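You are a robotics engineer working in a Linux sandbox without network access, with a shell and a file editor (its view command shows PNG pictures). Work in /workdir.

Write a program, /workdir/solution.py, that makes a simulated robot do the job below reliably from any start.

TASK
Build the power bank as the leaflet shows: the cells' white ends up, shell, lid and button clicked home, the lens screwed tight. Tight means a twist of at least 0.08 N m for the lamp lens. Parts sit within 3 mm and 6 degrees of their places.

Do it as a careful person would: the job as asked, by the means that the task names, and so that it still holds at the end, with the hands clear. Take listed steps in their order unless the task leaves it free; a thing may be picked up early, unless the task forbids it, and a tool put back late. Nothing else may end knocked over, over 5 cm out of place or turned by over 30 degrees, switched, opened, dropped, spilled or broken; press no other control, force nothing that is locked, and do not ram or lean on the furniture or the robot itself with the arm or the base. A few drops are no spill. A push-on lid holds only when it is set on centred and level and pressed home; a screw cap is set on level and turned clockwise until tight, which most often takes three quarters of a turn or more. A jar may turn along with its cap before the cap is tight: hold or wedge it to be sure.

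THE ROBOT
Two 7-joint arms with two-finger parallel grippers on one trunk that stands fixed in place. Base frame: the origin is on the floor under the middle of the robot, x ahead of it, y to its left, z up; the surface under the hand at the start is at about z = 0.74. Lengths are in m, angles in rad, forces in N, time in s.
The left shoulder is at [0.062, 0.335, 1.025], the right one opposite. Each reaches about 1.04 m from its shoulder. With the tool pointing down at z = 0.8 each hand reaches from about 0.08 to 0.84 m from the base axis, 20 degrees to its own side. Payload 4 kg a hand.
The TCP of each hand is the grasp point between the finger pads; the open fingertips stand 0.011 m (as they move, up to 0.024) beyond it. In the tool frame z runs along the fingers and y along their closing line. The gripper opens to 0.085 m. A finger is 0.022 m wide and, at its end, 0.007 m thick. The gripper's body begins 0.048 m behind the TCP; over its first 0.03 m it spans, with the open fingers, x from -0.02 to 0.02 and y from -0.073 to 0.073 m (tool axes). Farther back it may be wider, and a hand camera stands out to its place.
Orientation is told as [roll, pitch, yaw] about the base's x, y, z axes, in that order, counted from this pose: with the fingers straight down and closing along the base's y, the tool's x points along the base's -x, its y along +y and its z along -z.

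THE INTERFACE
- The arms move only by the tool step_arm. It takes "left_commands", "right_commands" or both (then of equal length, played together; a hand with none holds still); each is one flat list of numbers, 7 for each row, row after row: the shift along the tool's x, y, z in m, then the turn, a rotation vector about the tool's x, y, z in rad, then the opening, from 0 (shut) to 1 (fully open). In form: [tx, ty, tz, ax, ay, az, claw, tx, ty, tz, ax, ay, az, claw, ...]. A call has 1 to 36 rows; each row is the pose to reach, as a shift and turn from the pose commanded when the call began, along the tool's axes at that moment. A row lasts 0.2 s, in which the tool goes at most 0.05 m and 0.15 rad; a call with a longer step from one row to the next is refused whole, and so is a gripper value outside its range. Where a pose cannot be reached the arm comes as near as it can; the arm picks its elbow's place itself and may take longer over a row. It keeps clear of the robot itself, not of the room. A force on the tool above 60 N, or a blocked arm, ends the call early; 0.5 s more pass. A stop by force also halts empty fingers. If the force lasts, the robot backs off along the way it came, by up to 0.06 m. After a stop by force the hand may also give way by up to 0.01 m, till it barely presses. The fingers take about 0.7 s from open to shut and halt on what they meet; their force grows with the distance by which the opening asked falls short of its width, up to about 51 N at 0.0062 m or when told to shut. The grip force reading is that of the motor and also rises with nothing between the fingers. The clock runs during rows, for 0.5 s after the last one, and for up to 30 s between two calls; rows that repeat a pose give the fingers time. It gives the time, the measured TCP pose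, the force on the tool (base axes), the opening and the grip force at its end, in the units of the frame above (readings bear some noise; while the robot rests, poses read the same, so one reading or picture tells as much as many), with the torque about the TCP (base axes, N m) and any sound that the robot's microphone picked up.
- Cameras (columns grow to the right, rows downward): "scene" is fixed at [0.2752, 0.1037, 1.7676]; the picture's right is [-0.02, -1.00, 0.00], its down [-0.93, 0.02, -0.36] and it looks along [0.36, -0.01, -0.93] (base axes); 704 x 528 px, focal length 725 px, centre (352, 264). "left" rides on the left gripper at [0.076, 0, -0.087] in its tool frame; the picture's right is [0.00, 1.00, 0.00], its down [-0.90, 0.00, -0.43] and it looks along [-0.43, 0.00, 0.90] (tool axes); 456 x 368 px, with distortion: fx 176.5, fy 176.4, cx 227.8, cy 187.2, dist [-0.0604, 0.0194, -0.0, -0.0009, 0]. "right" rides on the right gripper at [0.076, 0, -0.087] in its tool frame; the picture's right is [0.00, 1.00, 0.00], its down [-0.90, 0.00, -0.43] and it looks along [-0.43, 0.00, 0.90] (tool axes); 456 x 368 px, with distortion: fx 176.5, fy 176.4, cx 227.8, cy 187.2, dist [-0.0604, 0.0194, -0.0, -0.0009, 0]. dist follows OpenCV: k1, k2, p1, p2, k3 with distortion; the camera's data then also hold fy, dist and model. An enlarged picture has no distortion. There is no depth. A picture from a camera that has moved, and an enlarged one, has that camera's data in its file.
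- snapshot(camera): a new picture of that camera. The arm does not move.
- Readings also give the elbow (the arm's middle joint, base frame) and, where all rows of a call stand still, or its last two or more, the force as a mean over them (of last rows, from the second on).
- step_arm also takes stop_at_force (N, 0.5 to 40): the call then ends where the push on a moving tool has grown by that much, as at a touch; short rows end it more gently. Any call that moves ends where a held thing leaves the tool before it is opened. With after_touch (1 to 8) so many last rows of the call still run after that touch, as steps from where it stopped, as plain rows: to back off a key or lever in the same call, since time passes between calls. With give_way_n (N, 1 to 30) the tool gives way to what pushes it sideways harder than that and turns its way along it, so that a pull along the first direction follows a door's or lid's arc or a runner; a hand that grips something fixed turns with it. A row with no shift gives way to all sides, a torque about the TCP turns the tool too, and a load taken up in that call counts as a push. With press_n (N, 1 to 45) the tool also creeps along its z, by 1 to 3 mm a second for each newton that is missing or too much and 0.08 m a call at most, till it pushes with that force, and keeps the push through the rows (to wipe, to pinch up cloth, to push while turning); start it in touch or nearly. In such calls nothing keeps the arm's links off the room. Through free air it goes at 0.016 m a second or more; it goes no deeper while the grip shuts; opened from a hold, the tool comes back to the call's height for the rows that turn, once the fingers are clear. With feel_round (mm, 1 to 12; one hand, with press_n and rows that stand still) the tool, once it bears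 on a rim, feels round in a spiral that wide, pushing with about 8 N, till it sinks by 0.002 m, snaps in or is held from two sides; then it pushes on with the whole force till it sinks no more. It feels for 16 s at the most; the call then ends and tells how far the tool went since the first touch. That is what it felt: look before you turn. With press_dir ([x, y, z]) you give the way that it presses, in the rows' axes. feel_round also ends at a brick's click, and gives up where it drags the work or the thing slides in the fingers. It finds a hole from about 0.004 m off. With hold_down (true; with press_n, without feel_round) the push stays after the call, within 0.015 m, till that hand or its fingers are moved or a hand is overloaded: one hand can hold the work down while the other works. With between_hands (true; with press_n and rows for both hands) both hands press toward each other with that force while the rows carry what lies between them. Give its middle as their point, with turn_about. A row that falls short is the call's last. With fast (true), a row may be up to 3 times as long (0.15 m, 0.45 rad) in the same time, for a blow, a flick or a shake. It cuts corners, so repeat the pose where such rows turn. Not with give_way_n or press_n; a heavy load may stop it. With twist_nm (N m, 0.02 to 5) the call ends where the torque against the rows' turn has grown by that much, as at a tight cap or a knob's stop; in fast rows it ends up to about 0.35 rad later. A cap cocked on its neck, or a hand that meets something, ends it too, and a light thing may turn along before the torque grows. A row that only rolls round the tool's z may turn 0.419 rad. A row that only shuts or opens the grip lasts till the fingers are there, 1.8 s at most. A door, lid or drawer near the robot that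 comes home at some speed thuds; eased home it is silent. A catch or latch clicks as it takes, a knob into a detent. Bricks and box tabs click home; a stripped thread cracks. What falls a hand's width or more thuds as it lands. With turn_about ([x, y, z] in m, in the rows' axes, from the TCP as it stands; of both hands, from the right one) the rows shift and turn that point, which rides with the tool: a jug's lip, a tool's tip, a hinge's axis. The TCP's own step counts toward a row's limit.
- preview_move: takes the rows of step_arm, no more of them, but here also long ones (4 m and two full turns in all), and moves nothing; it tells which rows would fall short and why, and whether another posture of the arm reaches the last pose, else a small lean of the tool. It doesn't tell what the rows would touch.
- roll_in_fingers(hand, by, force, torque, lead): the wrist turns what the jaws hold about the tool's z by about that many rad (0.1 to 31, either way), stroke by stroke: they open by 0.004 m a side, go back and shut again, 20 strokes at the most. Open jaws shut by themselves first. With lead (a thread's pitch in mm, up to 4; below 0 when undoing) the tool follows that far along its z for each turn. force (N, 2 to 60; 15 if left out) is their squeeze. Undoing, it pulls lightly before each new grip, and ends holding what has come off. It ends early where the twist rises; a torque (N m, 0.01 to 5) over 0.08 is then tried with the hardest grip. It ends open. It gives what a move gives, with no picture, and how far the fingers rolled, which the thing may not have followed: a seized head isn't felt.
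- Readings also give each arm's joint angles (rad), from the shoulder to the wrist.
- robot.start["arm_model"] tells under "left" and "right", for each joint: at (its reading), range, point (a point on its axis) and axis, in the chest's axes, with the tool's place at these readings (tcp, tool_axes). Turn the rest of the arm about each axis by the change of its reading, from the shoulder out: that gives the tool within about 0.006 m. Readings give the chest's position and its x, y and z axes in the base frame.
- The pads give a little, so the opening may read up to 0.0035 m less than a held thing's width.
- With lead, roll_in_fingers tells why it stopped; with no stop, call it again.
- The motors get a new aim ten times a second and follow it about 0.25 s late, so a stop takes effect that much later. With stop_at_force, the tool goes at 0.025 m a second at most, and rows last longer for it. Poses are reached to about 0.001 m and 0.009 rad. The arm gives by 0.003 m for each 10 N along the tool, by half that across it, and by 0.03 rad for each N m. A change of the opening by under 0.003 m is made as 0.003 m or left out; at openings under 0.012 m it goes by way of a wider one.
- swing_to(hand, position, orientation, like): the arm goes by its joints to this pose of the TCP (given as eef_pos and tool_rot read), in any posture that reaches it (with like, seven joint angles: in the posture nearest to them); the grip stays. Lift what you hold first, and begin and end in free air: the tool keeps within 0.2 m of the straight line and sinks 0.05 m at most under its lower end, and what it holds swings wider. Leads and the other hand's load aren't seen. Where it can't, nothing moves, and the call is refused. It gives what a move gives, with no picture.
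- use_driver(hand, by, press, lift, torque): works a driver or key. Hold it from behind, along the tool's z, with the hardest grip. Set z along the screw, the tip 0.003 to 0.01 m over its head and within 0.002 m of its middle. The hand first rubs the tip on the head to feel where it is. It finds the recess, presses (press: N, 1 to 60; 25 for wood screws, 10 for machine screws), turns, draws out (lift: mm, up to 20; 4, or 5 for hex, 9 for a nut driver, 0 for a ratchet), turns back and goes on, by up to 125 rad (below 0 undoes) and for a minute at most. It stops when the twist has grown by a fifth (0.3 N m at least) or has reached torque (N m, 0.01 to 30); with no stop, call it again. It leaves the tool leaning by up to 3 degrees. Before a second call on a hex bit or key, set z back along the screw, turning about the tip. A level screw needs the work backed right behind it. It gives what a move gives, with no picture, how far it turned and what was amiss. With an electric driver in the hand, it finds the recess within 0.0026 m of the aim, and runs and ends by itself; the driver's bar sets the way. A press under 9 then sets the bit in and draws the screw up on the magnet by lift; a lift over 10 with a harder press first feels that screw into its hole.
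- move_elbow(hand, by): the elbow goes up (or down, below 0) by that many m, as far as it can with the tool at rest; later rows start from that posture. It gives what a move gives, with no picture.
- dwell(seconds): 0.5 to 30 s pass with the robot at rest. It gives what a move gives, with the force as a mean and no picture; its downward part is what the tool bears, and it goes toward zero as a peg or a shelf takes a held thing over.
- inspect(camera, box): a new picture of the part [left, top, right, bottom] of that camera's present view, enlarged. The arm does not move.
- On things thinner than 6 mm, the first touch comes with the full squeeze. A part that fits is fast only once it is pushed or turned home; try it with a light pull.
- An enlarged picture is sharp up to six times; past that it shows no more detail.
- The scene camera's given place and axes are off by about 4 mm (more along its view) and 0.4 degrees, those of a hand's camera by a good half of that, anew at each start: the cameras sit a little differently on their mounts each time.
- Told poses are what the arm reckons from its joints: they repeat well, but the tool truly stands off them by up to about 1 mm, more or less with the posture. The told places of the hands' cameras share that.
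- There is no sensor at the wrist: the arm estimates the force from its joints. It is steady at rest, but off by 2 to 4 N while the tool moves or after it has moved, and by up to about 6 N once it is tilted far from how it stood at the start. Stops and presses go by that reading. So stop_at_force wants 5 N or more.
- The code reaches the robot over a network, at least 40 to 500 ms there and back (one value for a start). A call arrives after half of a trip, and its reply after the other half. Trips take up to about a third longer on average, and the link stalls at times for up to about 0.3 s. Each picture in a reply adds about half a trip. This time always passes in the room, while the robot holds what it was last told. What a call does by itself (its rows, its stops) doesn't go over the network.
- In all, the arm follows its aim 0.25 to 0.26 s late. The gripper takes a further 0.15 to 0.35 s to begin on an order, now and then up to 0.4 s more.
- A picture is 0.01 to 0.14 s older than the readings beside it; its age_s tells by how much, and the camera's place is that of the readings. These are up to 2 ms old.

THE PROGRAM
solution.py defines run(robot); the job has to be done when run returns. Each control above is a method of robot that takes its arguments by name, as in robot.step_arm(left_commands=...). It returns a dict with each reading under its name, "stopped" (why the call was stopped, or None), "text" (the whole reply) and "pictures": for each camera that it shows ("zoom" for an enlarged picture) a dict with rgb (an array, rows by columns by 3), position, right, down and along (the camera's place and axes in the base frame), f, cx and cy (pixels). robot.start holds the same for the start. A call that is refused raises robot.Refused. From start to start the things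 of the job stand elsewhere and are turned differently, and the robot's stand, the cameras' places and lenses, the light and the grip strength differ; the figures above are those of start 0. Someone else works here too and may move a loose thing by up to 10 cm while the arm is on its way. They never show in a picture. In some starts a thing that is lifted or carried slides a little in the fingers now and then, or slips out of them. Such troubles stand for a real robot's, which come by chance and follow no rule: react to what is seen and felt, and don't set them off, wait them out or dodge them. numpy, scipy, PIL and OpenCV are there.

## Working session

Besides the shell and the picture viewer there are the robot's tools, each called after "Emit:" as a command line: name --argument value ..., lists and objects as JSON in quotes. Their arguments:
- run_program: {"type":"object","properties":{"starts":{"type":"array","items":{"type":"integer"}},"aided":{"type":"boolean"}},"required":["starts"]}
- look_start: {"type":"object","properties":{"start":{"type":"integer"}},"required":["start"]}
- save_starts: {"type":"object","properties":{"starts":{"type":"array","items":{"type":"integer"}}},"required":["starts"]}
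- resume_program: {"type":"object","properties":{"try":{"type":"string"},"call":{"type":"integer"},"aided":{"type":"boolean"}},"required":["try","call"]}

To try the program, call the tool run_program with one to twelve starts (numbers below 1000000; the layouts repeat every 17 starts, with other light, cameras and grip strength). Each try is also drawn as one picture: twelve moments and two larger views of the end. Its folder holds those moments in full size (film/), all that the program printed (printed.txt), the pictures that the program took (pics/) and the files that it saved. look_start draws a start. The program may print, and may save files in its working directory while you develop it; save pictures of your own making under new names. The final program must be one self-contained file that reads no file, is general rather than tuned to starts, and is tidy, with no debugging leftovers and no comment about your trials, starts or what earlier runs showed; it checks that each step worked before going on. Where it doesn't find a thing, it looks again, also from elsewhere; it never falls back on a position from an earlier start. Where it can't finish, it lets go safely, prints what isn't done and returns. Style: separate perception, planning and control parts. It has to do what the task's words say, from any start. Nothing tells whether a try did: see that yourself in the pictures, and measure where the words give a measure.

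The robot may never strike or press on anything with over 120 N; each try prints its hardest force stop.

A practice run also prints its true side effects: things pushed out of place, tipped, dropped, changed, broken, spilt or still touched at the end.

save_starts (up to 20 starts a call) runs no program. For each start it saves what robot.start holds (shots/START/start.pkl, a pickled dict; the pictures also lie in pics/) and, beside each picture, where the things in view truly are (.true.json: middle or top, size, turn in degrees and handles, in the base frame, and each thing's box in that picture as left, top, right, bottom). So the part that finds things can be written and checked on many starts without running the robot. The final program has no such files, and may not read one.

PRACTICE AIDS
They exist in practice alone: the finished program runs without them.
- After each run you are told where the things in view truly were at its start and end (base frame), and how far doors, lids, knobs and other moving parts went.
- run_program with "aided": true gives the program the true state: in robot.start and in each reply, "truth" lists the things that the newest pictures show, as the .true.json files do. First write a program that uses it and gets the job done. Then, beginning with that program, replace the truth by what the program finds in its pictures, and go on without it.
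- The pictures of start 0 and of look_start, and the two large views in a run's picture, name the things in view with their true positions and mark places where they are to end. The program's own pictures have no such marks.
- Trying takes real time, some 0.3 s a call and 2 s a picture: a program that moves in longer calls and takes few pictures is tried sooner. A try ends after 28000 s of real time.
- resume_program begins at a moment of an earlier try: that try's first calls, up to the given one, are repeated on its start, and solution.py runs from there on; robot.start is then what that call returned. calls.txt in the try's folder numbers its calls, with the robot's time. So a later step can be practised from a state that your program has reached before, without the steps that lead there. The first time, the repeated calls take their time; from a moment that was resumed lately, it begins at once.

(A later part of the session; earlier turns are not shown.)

```bash
cd /workdir && wc -l src/*.py && cat src/a_geometry.py src/b_models.py
```

```text
  110 src/a_geometry.py
  325 src/b_models.py
  315 src/c_vision.py
  228 src/c_worldfind.py
   55 src/d_kinematics.py
  257 src/e_planner.py
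  131 src/f_arm.py
  456 src/g_builder.py
 1877 total
"""Builds the power bank: cells, contact cover, board, shell, lid, lens and button.

Perception finds the parts by colour and fits their known shapes to the edges in the hand cameras'
pictures. Planning picks arm, grip and set-down places that are in reach and clear of everything else.
Control carries that out with guarded moves and checks every step by sight, touch and sound.
Poses are 4 x 4 matrices, lengths are in metres.
"""
import itertools
from dataclasses import dataclass, replace

import cv2
import numpy as np
from scipy.spatial.transform import Rotation

MM = 0.001
DEG = np.pi / 180
X, Y, Z = np.eye(3)
TOOL_DOWN = np.diag([-1.0, 1.0, -1.0])


class Trouble(Exception):
    """Something did not work out, and may be tried again."""


class Failure(Exception):
    """The job cannot be finished."""


# ======================================================================================== geometry

def unit(v):
    return np.asarray(v, float) / np.linalg.norm(v)


def turn(vector):
    """Rotation matrix of a rotation vector."""
    return cv2.Rodrigues(np.asarray(vector, float))[0]


def turn_vector(rotation):
    return Rotation.from_matrix(rotation).as_rotvec()


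def turn_onto(a, b):
    """The least rotation that takes direction a to direction b."""
    axis = np.cross(a, b)
    if np.linalg.norm(axis) < 1e-9:
        return np.eye(3) if np.dot(a, b) > 0 else turn(np.pi * unit(np.cross(a, [0.6, 0.8, 0.1])))
    return turn(unit(axis) * angle_between(a, b))


def angle_between(a, b):
    return float(np.arctan2(np.linalg.norm(np.cross(a, b)), np.dot(a, b)))


def wrap(angle):
    return (angle + np.pi) % (2 * np.pi) - np.pi


def make_pose(position=(0, 0, 0), rotation=None):
    pose = np.eye(4)
    pose[:3, 3] = position
    if rotation is not None:
        pose[:3, :3] = rotation
    return pose


def inverse(pose):
    return make_pose(-pose[:3, :3].T @ pose[:3, 3], pose[:3, :3].T)


def apply(pose, points):
    return np.asarray(points, float) @ pose[:3, :3].T + pose[:3, 3]


def shifted(pose, shift):
    """The pose moved along the axes of the frame that it is given in."""
    return make_pose(pose[:3, 3] + shift, pose[:3, :3])


def distance(a, b):
    return np.linalg.norm(a[:3, 3] - b[:3, 3])


def difference(a, b):
    """The shift and the turn (six numbers), along the axes of pose a, that take it to pose b."""
    relative = inverse(a) @ b
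    return np.r_[relative[:3, 3], turn_vector(relative[:3, :3])]


def tool_down(position, yaw=0.0):
    return make_pose(position, turn(yaw * Z) @ TOOL_DOWN)


def box_corners(low, high):
    return np.array(list(itertools.product(*zip(low, high))), float)


def tilt_and_roll(start, goal):
    """The turn from one pose to another, split into a tilt of the z axis and a roll about it."""
    tilt = turn_onto(start[:3, 2], goal[:3, 2])
    rest = (tilt @ start[:3, :3]).T @ goal[:3, :3]
    return turn_vector(tilt), np.arctan2(rest[1, 0], rest[0, 0])


def between(start, goal, shares, roll):
    """Poses at these shares of the straight way from start to goal, rolling about z by that much in all."""
    tilt = tilt_and_roll(start, goal)[0]
    return [make_pose(start[:3, 3] + s * (goal[:3, 3] - start[:3, 3]), turn(s * tilt) @ start[:3, :3] @ turn(s * roll * Z))
            for s in shares]
# ======================================================================================== shapes of things
# Sizes are given in mm. A part's own frame has its origin at the middle of its foot, and x along its length.

def weighted(*weights):
    return lambda rgb: rgb @ np.float32(weights)


# Colour channels in which a surface stands out from what is round it. "any" takes every change of colour for an edge.
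CHANNELS = {
    "bright": weighted(0.3, 0.4, 0.3), "dark": weighted(-0.3, -0.4, -0.3), "purple": weighted(0.3, -1.0, 0.7),
    "warm": weighted(0.7, -0.5, -0.2), "blue": weighted(-0.4, -0.3, 0.7), "yellow": weighted(0.35, 0.35, -0.7),
    "green": lambda rgb: 80 * np.log((rgb[..., 1] + 4) / (rgb[..., 0] + 4)).clip(0.42, 0.9), "any": lambda rgb: rgb,
}


@dataclass
class Patch:
    """A convex shape whose outline shows as an edge while the cosine between normal and line of sight is in range."""
    points: np.ndarray
    channel: str
    normal: np.ndarray = None
    facing: tuple = (0.25, 1.0)
    exact: bool = True


@dataclass
class Mark:
    """Print that tells a part's look-alike ends apart: points on it, points off it, and the surface's normals."""
    on: np.ndarray
    off: np.ndarray
    normals: np.ndarray
    channel: str
    contrast: float


@dataclass(eq=False)
class Kind:
    """How a kind of part looks, the room it takes, and which of its sides may be on top."""
    name: str
    boxes: np.ndarray
    patches: list = ()
    hue: str = "plain"
    symmetry: int = 2
    tops: tuple = (Z,)
    twins: tuple = ()
    mark: Mark = None
    grain: float = 1.5 * MM
    stand: float = 0.0

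    def __post_init__(self):
        self.low, self.high = self.boxes[:, 0].min(0), self.boxes[:, 1].max(0)
        self.middle = (self.low + self.high) / 2
        self.radius = np.linalg.norm(self.high - self.middle)
        self.grain = min(self.grain, self.radius / 22)
        self.round = self.symmetry > 4
        self.spins = np.array([self.turned(2 * np.pi * k / self.symmetry * Z) for k in range(self.symmetry)])
        self.skin = np.concatenate([surface_points(low, high, self.round) for low, high in self.boxes])

    def turned(self, vector):
        """The part's pose after a turn about its middle, in its own frame."""
        return make_pose(self.middle - turn(vector) @ self.middle, turn(vector))

    def resting(self, top, yaw, floor_point):
        """The pose with that side on top and its middle above a point on the floor."""
        rotation = turn(yaw * Z) @ turn_onto(top, Z)
        height = ((self.middle - self.skin) @ top).max()
        return make_pose(floor_point + height * Z - rotation @ self.middle, rotation)


@dataclass(eq=False)
class Part:
    """A part is doubtful while it fits the pictures poorly and has not been studied from several sides."""
    kind: Kind
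    pose: np.ndarray
    told_apart: bool = False
    doubtful: bool = False
    studied: bool = False

    @property
    def middle(self):
        return apply(self.pose, self.kind.middle)

    @property
    def skin(self):
        return apply(self.pose, self.kind.skin)

    @property
    def body(self):
        return self.pose, self.kind.boxes


def rectangle(length, width, z, x=0.0, y=0.0):
    return np.array([[x + i * length / 2, y + j * width / 2, z] for i in (-1, 1) for j in (-1, 1)]) * MM


def circle(diameter, z, x=0.0, y=0.0, count=36):
    angles = np.arange(count) * 2 * np.pi / count
    return np.c_[x + diameter / 2 * np.cos(angles), y + diameter / 2 * np.sin(angles), np.full(count, z)] * MM


def block(length, width, bottom, top):
    return np.r_[rectangle(length, width, bottom), rectangle(length, width, top)]


def cylinder(diameter, bottom, top):
    return np.r_[circle(diameter, bottom), circle(diameter, top)]


def box(length, width, bottom, top, x=0.0, y=0.0):
    return np.array([[[x - length / 2, y - width / 2, bottom], [x + length / 2, y + width / 2, top]]]) * MM


def grid(*axes):
    return np.array(list(itertools.product(*axes)), float)


def side_faces(length, width, bottom, top):
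    """The four sides of a block, which only count when they are seen nearly square on."""
    corners = block(length, width, bottom, top)
    return [Patch(corners[corners @ normal > 0], "any", normal, (0.8, 1)) for normal in (X, -X, Y, -Y)]


def surface_points(low, high, is_round=False, spacing=5 * MM):
    axes = [np.linspace(a, b, int((b - a) / spacing) + 2) for a, b in zip(low, high)]
    if is_round:
        return np.concatenate([circle((high - low)[0] / MM, z / MM, count=24) for z in axes[2]] + [[high * Z]])
    points = grid(*axes)
    return points[(np.isclose(points, low) | np.isclose(points, high)).any(1)]


POCKETS = [(0, 11.5), (0, -11.5), (24, 11.5), (-24, 11.5), (24, -11.5), (-24, -11.5)]
LETTERING = grid(np.linspace(-24, 24, 97), (-28, 28), np.linspace(42, 47, 8)) * MM

MAT = Kind("mat", box(658, 298, -6, 0))
FINISHED = Kind("room for the power bank", box(94, 66, 0, 102))
STAND = Kind("board's stand", box(70, 42, -8, 0))
HOLDER = Kind(
    "holder", np.concatenate([box(84, 56, 0, 12), box(78, 50, 12, 20),
                              *(box(24, 24, 0, 12, *bracket) for bracket in grid((-38, 38), (-24, 24)))]),
    [Patch(block(84, 56, 6, 12), "dark", exact=False), Patch(rectangle(75.8, 47.8, 20), "bright", Z),
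     *(Patch(circle(21.66, 20, *pocket), "dark", Z) for pocket in POCKETS),
     *(Patch(circle(10.1, 5, *pocket), "bright", Z, (0.92, 1)) for pocket in POCKETS)])
CELL = Kind(
    "cell", box(18.4, 18.4, 0, 65),
    [Patch(cylinder(18.3, 1.0, 63.9), "purple"), Patch(circle(14.9, 64.8), "bright", Z, (0.4, 1))],
    hue="purple", symmetry=24, tops=(Z, X), twins=(np.pi * X,),
    mark=Mark(circle(18.4, 58), circle(18.4, 45), circle(2 / MM, 0), "bright", 0.3))
COVER = Kind(
    "cover", np.r_[box(77, 49, 0, 11), box(4, 4, 11, 18, -29), box(4, 4, 11, 18, 29)],
    [Patch(block(77, 49, 0, 10.9), "bright"), Patch(rectangle(77, 49, 10.9), "bright", Z),
     *(Patch(rectangle(64, 8, 11, 0, y), "any", Z) for y in (-11.5, 11.5)), *side_faces(77, 49, 0, 10.9),
     Patch(rectangle(77, 49, 0), "any", -Z), *(Patch(circle(20.5, 0, *pocket), "dark", -Z) for pocket in POCKETS)],
    tops=(Z, -Z))
BOARD = Kind(
    "board", np.r_[box(70, 42, 0, 1.6), box(16, 16, 1.6, 10.6)],
    [Patch(rectangle(69.6, 41.2, 1.6), "any", Z), Patch(rectangle(15.6, 15.6, 10.8), "bright", Z),
     Patch(rectangle(12.85, 5.85, 11.1), "dark", Z), *(Patch(circle(5.15, 1.6, x), "any", Z) for x in (-29, 29)),
     *[Patch(block(70, 42, 0, 1.6), "green", exact=False)] * 2,
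     Patch(rectangle(69.6, 41.2, 0), "any", -Z), *(Patch(circle(5.15, 0, x), "any", -Z) for x in (-29, 29))],
    hue="green", symmetry=1, tops=(Z, -Z), twins=(np.pi * Z,), stand=8 * MM,
    mark=Mark(rectangle(6, 0.4, 10.6, 0, 1.2), rectangle(6, 0.4, 10.6, 0, -1.4), Z, "blue", 0.2))
SHELL = Kind(
    "shell", np.r_[box(84, 2.5, 0, 74, 0, -26.75), box(84, 2.5, 0, 74, 0, 26.75), box(2.5, 56, 0, 74, -40.75), box(2.5, 56, 0, 74, 40.75)],
    [Patch(block(84, 56, 0, 74), "warm"), Patch(rectangle(84, 56, 74), "bright", Z, (0.6, 1)),
     Patch(rectangle(79, 51, 73), "dark", Z, (0.6, 1)),
     *(Patch(grid((-42, 42), [28 * side], (0, 74)) * MM, "warm", side * Y, (0.6, 1)) for side in (-1, 1))],
    hue="warm", tops=(Z, Y, X), twins=(np.pi * Y,),
    mark=Mark(LETTERING, LETTERING * [1, 1, -1] + 74 * MM * Z, np.sign(LETTERING * Y), "dark", 0.04))
LID = Kind(
    "lid", np.r_[box(78, 50, 0, 4.5), box(84, 56, 4.5, 14.7), box(18, 18, 14.7, 20.8, -23)],
    [Patch(block(84, 56, 4.3, 14.7), "dark"), Patch(rectangle(84, 56, 14.7), "any", Z),
     Patch(circle(16, 20.8, -23), "bright", Z), Patch(circle(7.9, 20.8, -23), "yellow", Z),
     Patch(rectangle(15.1, 8.2, 14.7, 3), "bright", Z), Patch(rectangle(11, 2.2, 14.7, 3, 0.9), "blue", Z),
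     Patch(rectangle(17, 17, 14.7, 27), "dark", Z), *side_faces(84, 56, 4.3, 14.7),
     Patch(rectangle(78, 50, 0), "any", -Z, (0.5, 1)), Patch(rectangle(74, 46, 0), "any", -Z, (0.5, 1))],
    symmetry=1, tops=(Z, -Z))
LENS = Kind(
    "lens", np.r_[box(27.6, 27.6, 0, 14.3), box(16, 16, 14.3, 19)],
    [Patch(circle(27.1, 13.9), "any", Z), Patch(circle(22.95, 14.15), "any", Z),
     Patch(cylinder(27.4, 0, 13.9), "any", Z, (-1, 0.5)), Patch(circle(27.1, 0), "any", -Z), Patch(circle(18, 0), "any", -Z)],
    symmetry=24, grain=0.5 * MM)
BUTTON = Kind(
    "button", box(14, 14, 0, 15),
    [Patch(np.r_[block(14, 14, 1, 14), block(12, 12, 0, 15)], "warm"),
     Patch(circle(6.1, 15), "bright", Z, (0.5, 1)), Patch(circle(3.9, 15), "dark", Z, (0.5, 1))],
    hue="warm", symmetry=4, tops=(Z, X), twins=(np.pi * X, *(side * np.pi / 2 * axis for axis in (X, Y) for side in (-1, 1))),
    mark=Mark(circle(5, 15), circle(9, 15), Z, "bright", 0.3))

KINDS_BY_COLOUR = {"purple": [CELL], "warm": [SHELL, BUTTON], "green": [BOARD], "dark": [HOLDER, LID, LENS],
                   "pale": [COVER, LENS, BOARD, CELL], "black": [BOARD]}

# The bench, in the mat's frame: x along the mat to the right, y away from the robot.
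WORK_AREA = np.array([[-545, -440], [585, 340]]) * MM
SIDE_WALL = 610 * MM
LEAFLET_FOOT, LEAFLET_LEAN, LEAFLET = 168 * MM, 30 * DEG, box(600, 200, -10, 305, 0, 100)
TABLE = 0.74
MAT_TOP = TABLE + 6 * MM
MAT_COLOUR = np.array([84.0, 116.5, 99.5])

FULL_OPENING = 0.085
CAMERA_MOUNT = make_pose([0.076, 0, -0.087], turn(-25.5 * DEG * Y) @ turn(90 * DEG * Z))


def fingertip(opening):
    """How far the fingertips stand beyond the TCP: they swing forward as the gripper shuts."""
    return np.sqrt(0.0571 ** 2 - (opening / 2 - 0.005) ** 2) - 0.032


def finger_boxes(opening):
    """Pads, their backings and their links, in the tool's frame."""
    gap, tip = opening / 2 / MM, fingertip(opening) / MM
    shapes = [(16, 6.8, tip - 3, tip), (22, 6.8, tip - 38, tip - 2.6), (15, 13.5, tip - 38, tip - 6), (36, 31, -60, tip - 37)]
    return np.concatenate([box(width, thickness, back, front, 0, side * (gap + thickness / 2))
                           for width, thickness, back, front in shapes for side in (-1, 1)])


PALM_BOXES = np.r_[box(40, 146, -105, -46), box(76, 76, -150, -76), box(26, 32, -126, -87, -42),
                   box(34, 32, -121, -87, 77), box(122, 102, -168, -143, 15), box(96, 96, -300, -168)]


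def pad_faces(opening):
    """The pads' grey side faces, which the hand's own camera sees."""
    gap, tip = opening / 2 / MM, fingertip(opening) / MM
    return [Patch(grid([11], side * (gap + np.array([1.64, 6.73])), (tip - 37.4, tip - 3.4)) * MM, "bright", X) for side in (-1, 1)]


# ======================================================================================== the job

@dataclass
class Grip:
    """The tool's pose in a part's frame. A part is only built in with a final grip."""
    tool: np.ndarray
    width: float
    final: bool
    cost: float

    @property
    def opening(self):
        return min(self.width + 12 * MM, FULL_OPENING)


def grips(width, stances, finals=0, across=Y, top=Z, origin=(0, 0, 0), cost=0.0):
    """Grips across a width. A stance is the tool's lean from the top in degrees, and the fingertips' place aside and up."""
    found = []
    for index, (lean, aside, up) in enumerate(stances):
        for side in np.cross(across, top) * np.array([[1], [-1]])[:2 if lean % 180 or aside else 1]:
            along = -np.cos(lean * DEG) * top - np.sin(lean * DEG) * side
            tcp = (origin + aside * side + up * top) * MM - fingertip(width * MM) * along
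            found += [Grip(make_pose(tcp, np.c_[np.cross(closing, along), closing, along]), width * MM, index < finals, cost)
                      for closing in (across, -across)]
    return found


def all_round(width, across, middle, depths, least):
    """Grips from every side on a flat part, the fingertips at depths past its middle and a corner that far past its plane."""
    stances = [(lean, -depth * np.sin(lean * DEG), middle - depth * np.cos(lean * DEG)) for lean in range(0, 181, 15)
               for depth in depths if depth * abs(np.cos(lean * DEG)) + 8 * np.sin(lean * DEG) >= least]
    return grips(width, stances, across=across)


def pinches(thickness, width, length):
    """Grips by the faces of a flat part, over each of its edges."""
    return [replace(grip, cost=1.0) for top, size in ((Y, width), (-Y, width), (X, length), (-X, length))
            for grip in grips(thickness, [(0, 0, size / 2 - 10), (30, -3, size / 2 - 8)], 0, Z, top, (0, 0, thickness / 2))]


GRIPS = {
    CELL: grips(18.3, [(0, 0, 53), (0, 6.5, 53), (15, 0, 51), (30, 0, 49), (37, 0, 46), (45, -1, 45), (53, -1, 44),
                       (70, -4, 38), (90, -6, 33), (135, -1, 20)], finals=2),
    COVER: grips(49, [(0, 0, 2), (15, -4, 4), (30, -6, 6)], finals=1) + grips(49, [(0, 0, 7.5)], cost=1.0)
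    + grips(77, [(0, 0, 2), (15, -4, 4), (30, -6, 6)], across=X, cost=0.8),
    BOARD: grips(16, [(0, 0, 3.2), (15, -3, 5.2), (30, -5, 7)], finals=1)
    + grips(16, [(0, 0, 3.2), (15, -3, 5.2), (30, -5, 7)], across=X, cost=0.2),
    SHELL: grips(56, [(0, 0, 49), (15, 0, 51), (30, 4, 54), (45, 24, 56), (90, 17, 37), (135, 24, 18), (180, 0, 25)], finals=1)
    + grips(74, [(0, 0, 8), (15, 0, 10), (30, 4, 12)], across=Z, top=Y, origin=(0, 0, 37), cost=0.2)
    + grips(2.5, [(45, -13, 64), (135, -13, 10)], across=X, origin=(40.75, 0, 0)),
    LID: grips(56, [(0, 0, 6.5), (15, -2, 6.5), (30, -5, 7)], finals=1) + grips(56, [(0, 0, 10), (0, 20, 7), (15, 20, 7)], cost=0.6),
    LENS: grips(27.6, [(0, 0, 3.5), (15, -2, 5), (30, -4, 7)], finals=1) + grips(27.6, [(0, 0, 8)], cost=0.4),
    BUTTON: grips(14, [(0, 0, 9), (0, 0, 3), (20, -2, 5.5), (45, 0.7, 8.2), (90, -4, 7.5), (90, 2, 7.5), (135, 0.7, 6.8),
                       (180, 0, 12)], finals=1),
}
# For flat parts that have tumbled: they lean on something, or lie upside down.
RIGHTING_GRIPS = {
    COVER: all_round(49, Y, 5.5, (-6, 0, 3), 1) + all_round(77, X, 5.5, (-6, 0, 3), 1) + pinches(11, 49, 77),
    BOARD: GRIPS[BOARD] + all_round(42, Y, 0.8, (0, 5), 4) + all_round(70, X, 0.8, (0, 5), 4) + pinches(1.6, 42, 70),
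    LID: all_round(56, Y, 9.6, (-6, 0, 3), 1) + pinches(14.7, 56, 84),
    LENS: all_round(27.6, Y, 7.2, (0, 4), 3.5),
}


@dataclass
class Seat:
    """A part's place on another, and how it gets there.

    The part comes to rest that far above its place until it is fastened: by a "push" while it is still held,
    by a "press" of the fingertips, press_gap apart, or by a "screw" thread.
    Between cells the fingers close across a given direction, and stand aside to clear the neighbours.
    """
    kind: Kind
    base: Kind
    place: tuple
    rest: float = 0.0
    fastening: str = None
    press_gap: float = 0.0
    across: np.ndarray = None
    aside: tuple = (0, 0)

    def on(self, base_pose):
        return base_pose @ make_pose(np.array(self.place) * MM)


STEPS = [
    Seat(CELL, HOLDER, (0, 11.5, 5)),
    Seat(CELL, HOLDER, (0, -11.5, 5), across=X),
    Seat(CELL, HOLDER, (24, 11.5, 5), across=Y),
    Seat(CELL, HOLDER, (-24, 11.5, 5), across=Y),
    Seat(CELL, HOLDER, (24, -11.5, 5), across=unit(X + Y), aside=(4.6, -4.6)),
    Seat(CELL, HOLDER, (-24, -11.5, 5), across=unit(X - Y), aside=(-4.6, -4.6)),
    Seat(COVER, HOLDER, (0, 0, 63)),
    Seat(BOARD, COVER, (0, 0, 11)),
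    Seat(SHELL, COVER, (0, 0, -51), rest=1 * MM, fastening="push"),
    Seat(LID, SHELL, (0, 0, 69.2), rest=1 * MM, fastening="press", press_gap=28 * MM),
    Seat(LENS, LID, (-23, 0, 14.8), rest=2 * MM, fastening="screw"),
    Seat(BUTTON, LID, (27, 0, 8.8), rest=1 * MM, fastening="press"),
]
```

```bash
cd /workdir && cat src/c_vision.py
```

```text
# ======================================================================================== perception: fitting shapes

class View:
    """An enlarged (so undistorted) picture, the poses of its camera and tool, and the known parts that may be in the way."""

    def __init__(self, picture, camera, tool, opening, gains):
        self.rgb = np.minimum(np.float32(picture["rgb"]) * np.float32(gains), 255)
        self.focal = picture["f"]
        self.centre = np.array([picture["cx"], picture["cy"]]) - 0.5
        self.size = np.array(self.rgb.shape[1::-1])
        self.camera, self.tool, self.eye = camera, tool, camera[:3, 3]
        self.fingers = tool, np.r_[finger_boxes(opening), PALM_BOXES[:1]] + np.array([[-MM], [MM]])
        self.parts, self._channels = [], {}

    def project(self, points):
        local = (points - self.eye) @ self.camera[:3, :3]
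        return self.focal * local[..., :2] / np.maximum(local[..., 2:], 1e-3) + self.centre

    def rays(self, pixels):
        """Directions through pixels, of unit length along the camera's axis."""
        flat = (np.asarray(pixels, float) - self.centre) / self.focal
        return np.concatenate([flat, np.ones_like(flat[..., :1])], -1) @ self.camera[:3, :3].T

    def on_plane(self, pixels, height):
        rays = self.rays(pixels)
        return self.eye + rays * (height - self.eye[2]) / np.minimum(rays[..., 2:], -1e-3)

    def scale(self, point):
        """Pixels per metre at a point."""
        return self.focal / max((point - self.eye) @ self.camera[:3, 2], 1e-3)

    def shows(self, points, more_parts=()):
        """Which points are in the picture, and behind neither the fingers nor a part."""
        pixels = self.project(points)
        shown = ((pixels >= 3) & (pixels <= self.size - 4)).all(-1)
        for pose, boxes in (self.fingers, *(part.body for part in (*self.parts, *more_parts))):
            eye, rays = (self.eye - pose[:3, 3]) @ pose[:3, :3], (points - self.eye) @ pose[:3, :3] + 1e-12
            crossings = (boxes[:, :, None] - eye) / rays
            enter, leave = crossings.min(1).max(-1), crossings.max(1).min(-1)
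            shown &= ~((enter < leave) & (enter < 0.995) & (leave > 0)).any(0)
        return shown

    def channel(self, name):
        if name not in self._channels:
            self._channels[name] = cv2.GaussianBlur(CHANNELS[name](self.rgb), (0, 0), 0.9)
        return self._channels[name]

    def sample(self, name, pixels):
        where = np.float32(pixels).reshape(len(pixels), -1, 2)
        values = cv2.remap(self.channel(name), where, None, cv2.INTER_LINEAR, borderMode=cv2.BORDER_REPLICATE)
        return values.reshape(*pixels.shape[:-1], -1)


@dataclass
class Outline:
    """Points on the outlines of some patches, with their outward directions and the lengths they stand for."""
    patches: list
    patch: np.ndarray
    points: np.ndarray
    outward: np.ndarray
    length: np.ndarray

    def only(self, mask):
        return Outline(self.patches, self.patch[mask], self.points[mask], self.outward[mask], self.length[mask])

    def by_channel(self):
        names = np.array([patch.channel for patch in self.patches])[self.patch]
        return [(name, names == name) for name in np.unique(names)]

    def weights(self):
        """Each point's share of a score, in which small patches count for more than their length."""
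        totals = np.bincount(self.patch, self.length)
        return self.length / np.sqrt(np.maximum(totals, 30))[self.patch]


def outline(view, patches, pose, spacing=5.0):
    pieces = [(np.zeros(0, int), np.zeros((0, 3)), np.zeros((0, 2)), np.zeros(0))]
    for index, patch in enumerate(patches):
        corners = apply(pose, patch.points)
        if patch.normal is not None:
            if not patch.facing[0] <= pose[:3, :3] @ patch.normal @ unit(view.eye - corners.mean(0)) <= patch.facing[1]:
                continue
        pixels = view.project(corners)
        first = cv2.convexHull(np.float32(pixels), returnPoints=False).ravel()
        second = np.r_[first[1:], first[:1]]
        along = pixels[second] - pixels[first]
        lengths = np.maximum(np.linalg.norm(along, axis=1), 1e-9)
        counts = np.clip((lengths / spacing).astype(int), 1, 100)
        side = np.repeat(np.arange(len(first)), counts)
        share = ((np.arange(len(side)) - (np.cumsum(counts) - counts)[side] + 0.5) / counts[side])[:, None]
        pieces.append((np.full(len(side), index), corners[first[side]] * (1 - share) + corners[second[side]] * share,
                       (along[:, ::-1] * [1, -1] / lengths[:, None])[side], (lengths / counts)[side]))
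    return Outline(patches, *(np.concatenate(column) for column in zip(*pieces)))


def visible_outline(view, group):
    """The outlines of a group of parts, less what is hidden of them."""
    patches, pieces = [], []
    for part in group:
        piece = outline(view, part.kind.patches, part.pose)
        piece = piece.only(view.shows(piece.points, [other for other in group if other is not part]))
        pieces.append((piece.patch + len(patches), piece.points, piece.outward, piece.length))
        patches += part.kind.patches
    return Outline(patches, *(np.concatenate(column) for column in zip(*pieces)))


def find_edges(view, model, reach):
    """Searches across an outline for the step down of each patch's channel: its distance outward, and its steepness."""
    steps = np.arange(-reach - 2, reach + 3)
    across, along = model.outward[:, None, None], model.outward[:, None, None, ::-1] * [1, -1]
    where = view.project(model.points)[:, None, None] + steps[:, None, None] * across + np.array([[-2.0], [0], [2]]) * along
    slope = np.zeros((len(where), len(steps) - 2))
    for name, mask in model.by_channel():
        profile = view.sample(name, where[mask]).mean(2)
        drop = (profile[:, :-2] - profile[:, 2:]) / 2
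        slope[mask] = np.sqrt((drop ** 2).mean(-1)) if name == "any" else drop[..., 0]
    inner = slope[:, 1:-1]
    peaks = np.where((inner >= slope[:, :-2]) & (inner >= slope[:, 2:]), np.maximum(inner, 0), 0)
    best = np.argmax(np.sqrt(peaks) * np.exp(-0.5 * (steps[2:-2] / reach) ** 2), axis=1)
    rows = np.arange(len(where))
    before, peak, after = slope[rows, best], slope[rows, best + 1], slope[rows, best + 2]
    fraction = np.clip(0.5 * (after - before) / np.maximum(2 * peak - before - after, 1e-6), -0.5, 0.5)
    return steps[2:-2][best] + fraction, np.clip((peaks[rows, best] - 0.6) / 1.5, 0, 1)


@dataclass
class Fit:
    """Parts moved to suit a picture, the share of their outline that lies on edges, and how much outline was judged."""
    parts: list
    support: float = 0.0
    extent: float = 0.0

    @property
    def pose(self):
        return self.parts[0].pose

    @property
    def evidence(self):
        return (self.support - 0.4) * self.extent


def slack(shift, angle):
    """Expected errors along three axes and about them, from mm and degrees."""
    return np.r_[np.broadcast_to(shift, 3) * MM, np.broadcast_to(angle, 3) * DEG]


def compare(view, group, reach, exact):
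    """For points on a group's outline: how far off the picture's edge is, its strength, the point's length and weight,
    and how fast the point moves outward as the group shifts and as it turns about the middle of its first part."""
    model = visible_outline(view, group)
    model = model.only(np.array([patch.exact or not exact for patch in model.patches])[model.patch])
    local = (model.points - view.eye) @ view.camera[:3, :3]
    slopes = np.c_[model.outward, -(model.outward * local[:, :2]).sum(1) / local[:, 2]] * view.focal / local[:, 2:]
    slopes = slopes @ view.camera[:3, :3].T
    return *find_edges(view, model, reach), model.length, model.weights(), slopes, np.cross(model.points - group[0].middle, slopes)


def refine(views, group, spread, axes=np.eye(3), reaches=(9, 7, 5, 4, 3, 3)):
    """Moves a rigid group of parts onto the pictures' edges. The spread is the slack along the axes."""
    moved = np.zeros(6)
    for count, reach in enumerate((*reaches, 3)):
        columns = zip(*(compare(view, group, reach, exact=count >= len(reaches) - 3) for view in views))
        offsets, strength, length, shares, by_shift, by_turn = map(np.concatenate, columns)
        if length.sum() < 40:
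            return Fit(group)
        if count == len(reaches):
            return Fit(group, shares @ (strength * np.exp(-(offsets / 1.6) ** 4)) / shares.sum(), shares.sum())
        jacobian, step = np.c_[by_shift @ axes, by_turn @ axes] * spread, np.zeros(6)
        for width in (reach / 2, reach / 4, reach / 6):
            weights = strength * length / 5 / (1 + ((offsets - jacobian @ step) / width) ** 2) ** 2
            step = np.linalg.solve(jacobian.T * weights @ jacobian + np.eye(6), jacobian.T * weights @ offsets - moved)
        moved += step
        shift, rotation = axes @ (step * spread)[:3], turn(axes @ (step * spread)[3:])
        motion = make_pose(group[0].middle + shift - rotation @ group[0].middle, rotation)
        group = [replace(part, pose=motion @ part.pose) for part in group]


def polish(view, group, spread, axes=np.eye(3)):
    """Refines a group and, where it then fits poorly, tries again from round about: it may have caught on wrong edges."""
    fit = refine([view], group, spread, axes)
    if fit.support > 0.8:
        return fit
    starts = [[replace(part, pose=shifted(part.pose, view.camera[:3, :3] @ aside)) for part in fit.parts]
              for aside in circle(3, 0, count=6)]
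    others = [refine([view], start, spread, axes, reaches=(3, 3, 3)) for start in starts]
    best = max(others, key=lambda other: other.support)
    return best if best.support > fit.support + 0.08 else fit


class EdgeMaps:
    """A shrunk picture's edge strength for each channel and each of 16 directions, padded for searching."""

    def __init__(self, view, point, radius, grain):
        self.view, self.shrink, self._maps = view, max(1.0, grain * view.scale(point)), {}
        self.margin = int(radius * view.scale(point) / self.shrink) + 2

    def windows(self, name):
        if name not in self._maps:
            small = cv2.resize(self.view.channel(name), None, fx=1 / self.shrink, fy=1 / self.shrink, interpolation=cv2.INTER_AREA)
            down, right = np.gradient(cv2.GaussianBlur(small, (0, 0), 0.8).reshape(*small.shape[:2], -1), axis=(0, 1))
            angles = np.arange(16)[:, None, None, None] * np.pi / 8
            drops = -(np.cos(angles) * right + np.sin(angles) * down)
            drops = np.sqrt((drops ** 2).mean(-1)) if name == "any" else drops[..., 0]
            strength = (drops - 0.7 * np.abs(np.roll(drops, 4, 0))) / (np.hypot(drops, np.roll(drops, 4, 0)) + 3)
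            padded = np.pad(np.float32(strength.clip(-0.3, 1)), [(0, 0), *[(2 * self.margin, 2 * self.margin)] * 2])
            self._maps[name] = np.lib.stride_tricks.sliding_window_view(padded, [2 * self.margin + 1] * 2, axis=(1, 2))
        return self._maps[name]

    def scores(self, part, shifts):
        """How much of a part's outline lies on edges after each of the shifts, and how much outline there is."""
        model = outline(self.view, part.kind.patches, part.pose, 3 * self.shrink)
        scores, weights = np.zeros([2 * self.margin + 1] * 2), np.float32(model.weights())
        directions = np.round(np.arctan2(model.outward[:, 1], model.outward[:, 0]) * 8 / np.pi).astype(int) % 16
        columns, rows = np.round((self.view.project(model.points) + 0.5) / self.shrink - 0.5).astype(int).T + self.margin
        for name, mask in model.by_channel():
            windows = self.windows(name)
            mask = mask & (rows >= 0) & (columns >= 0) & (rows < windows.shape[1]) & (columns < windows.shape[2])
            scores += np.tensordot(weights[mask], windows[directions[mask], rows[mask], columns[mask]], 1)
        moves = (self.view.project(part.middle + shifts) - self.view.project(part.middle)) / self.shrink
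        moves = np.round(moves).astype(int).clip(-self.margin, self.margin) + self.margin
        return scores[moves[:, 1], moves[:, 0]], weights.sum()


def search(views, guesses, radius, grain, normal=Z, depths=(0,), tries=3):
    """Slides guessed parts by up to a radius in a plane, and by depths off it; returns those that then suit the pictures best."""
    steps = np.linspace(-radius, radius, 2 * int(radius / grain) + 3)
    shifts = grid(steps, steps, depths) @ turn_onto(Z, normal).T
    maps = [EdgeMaps(view, guesses[0].middle, 1.2 * radius + np.abs(depths).max() / 2, grain) for view in views]
    ranked = []
    for guess in guesses:
        scores, extent = map(sum, zip(*(edges.scores(guess, shifts) for edges in maps)))
        ranked.append((scores.max() / max(extent, 1e-6), replace(guess, pose=shifted(guess.pose, shifts[scores.argmax()]))))
    best = []
    for _, guess in sorted(ranked, key=lambda entry: -entry[0]):
        if len(best) < tries and not any(alike(guess, other, 4 * MM, 20 * DEG) for other in best):
            best.append(guess)
    return best


def misfit(part, pose):
    """How far a part is from a pose, in metres and radians, allowing for its symmetry."""
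    relative = inverse(pose) @ part.pose
    angle = angle_between(relative[:3, 2], Z)
    if not part.kind.round:
        roll = tilt_and_roll(np.eye(4), relative)[1]
        angle = np.hypot(angle, wrap(roll * part.kind.symmetry) / part.kind.symmetry)
    return np.linalg.norm(apply(relative, part.kind.middle) - part.kind.middle), angle


def alike(part, other, distance, angle):
    return all(np.less(misfit(part, other.pose), (distance, angle)))


def look_alikes(part):
    return [part.pose, *(part.pose @ part.kind.turned(twin) for twin in part.kind.twins)]


def aligned(part, pose):
    """Of the poses in which a part looks as it does, the one that is turned least from a given pose."""
    poses = [twin @ spin for twin in look_alikes(part) for spin in part.kind.spins]
    best = max(poses, key=lambda other: np.trace(other[:3, :3].T @ pose[:3, :3]))
    return best @ make_pose(rotation=turn(tilt_and_roll(best, pose)[1] * Z)) if part.kind.round else best


def mark_contrast(view, kind, pose):
    """How clearly a part's mark shows where this pose has it, in units of what is needed; NaN where it is out of sight."""
    mark = kind.mark
    on, off = apply(pose, mark.on), apply(pose, mark.off)
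    sight = (view.eye - on) / np.linalg.norm(view.eye - on, axis=1, keepdims=True)
    seen = (((mark.normals @ pose[:3, :3].T) * sight).sum(1) > 0.22) & view.shows(on) & view.shows(off)
    if seen.mean() < 0.12:
        return np.nan
    on, off = view.project(on[seen]), view.project(off[seen])
    step = view.sample(mark.channel, on).mean() - view.sample(mark.channel, off).mean()
    return float(step / (view.sample("bright", off).mean() + 10) / mark.contrast)


def tell_apart(views, part):
    """Turns a part to the look-alike pose in which its mark shows; failing that, to one in which the mark is hidden."""
    if part.kind.mark is None:
        part.told_apart = True
        return
    poses = look_alikes(part)
    contrasts = np.array([[mark_contrast(view, part.kind, pose) for view in views] for pose in poses])
    clearest = np.nan_to_num(contrasts).max(1)
    if clearest.max() > 1:
        part.pose, part.told_apart = poses[clearest.argmax()], True
    elif not part.told_apart:
        part.pose = poses[np.isnan(contrasts).all(1).argmax()]


def fit_held(view, guess):
    """Fits the part between the fingers, in which it may have slid or swung."""
    axes, spread = view.tool[:3, :3], slack((2, 0.7, 2), (1.5, 5, 1.5))
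    fits = [refine([view], [guess], spread, axes)]
    if fits[0].support < 0.85:
        sight = unit(guess.middle - view.eye)
        held = inverse(view.tool) @ guess.pose
        guesses = [replace(guess, pose=shifted(view.tool @ make_pose(0.015 * Z, turn(swing * Y)) @ make_pose(-0.015 * Z) @ held, depth * sight))
                   for swing in np.arange(-24, 25, 4) * DEG for depth in np.arange(-6, 16, 3) * MM]
        starts = search([view], guesses, 10 * MM, guess.kind.grain, sight, tries=4)
        fits += [polish(view, [start], spread, axes) for start in starts]
    return max(fits, key=lambda fit: fit.support + 0.06 * (fit is fits[0]))


def calibrate(view, opening):
    """The camera's true pose on the tool, from where it sees its own fingers; None if it does not."""
    pads = Kind("pads", finger_boxes(opening)[2:4], pad_faces(opening))
    view.fingers = view.tool, PALM_BOXES[:1]
    along, fits = view.camera[:3, 2], []
    for depth in np.linspace(-12, 12, 9) * MM:
        guess = search([view], [Part(pads, shifted(view.tool, depth * along))], 8 * MM, 0.6 * MM, along)
        fits.append(refine([view], guess, slack(3, 0.5)))
    best = max(fits, key=lambda fit: fit.support)
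    return inverse(best.pose) @ view.camera if best.support > 0.65 else None
```

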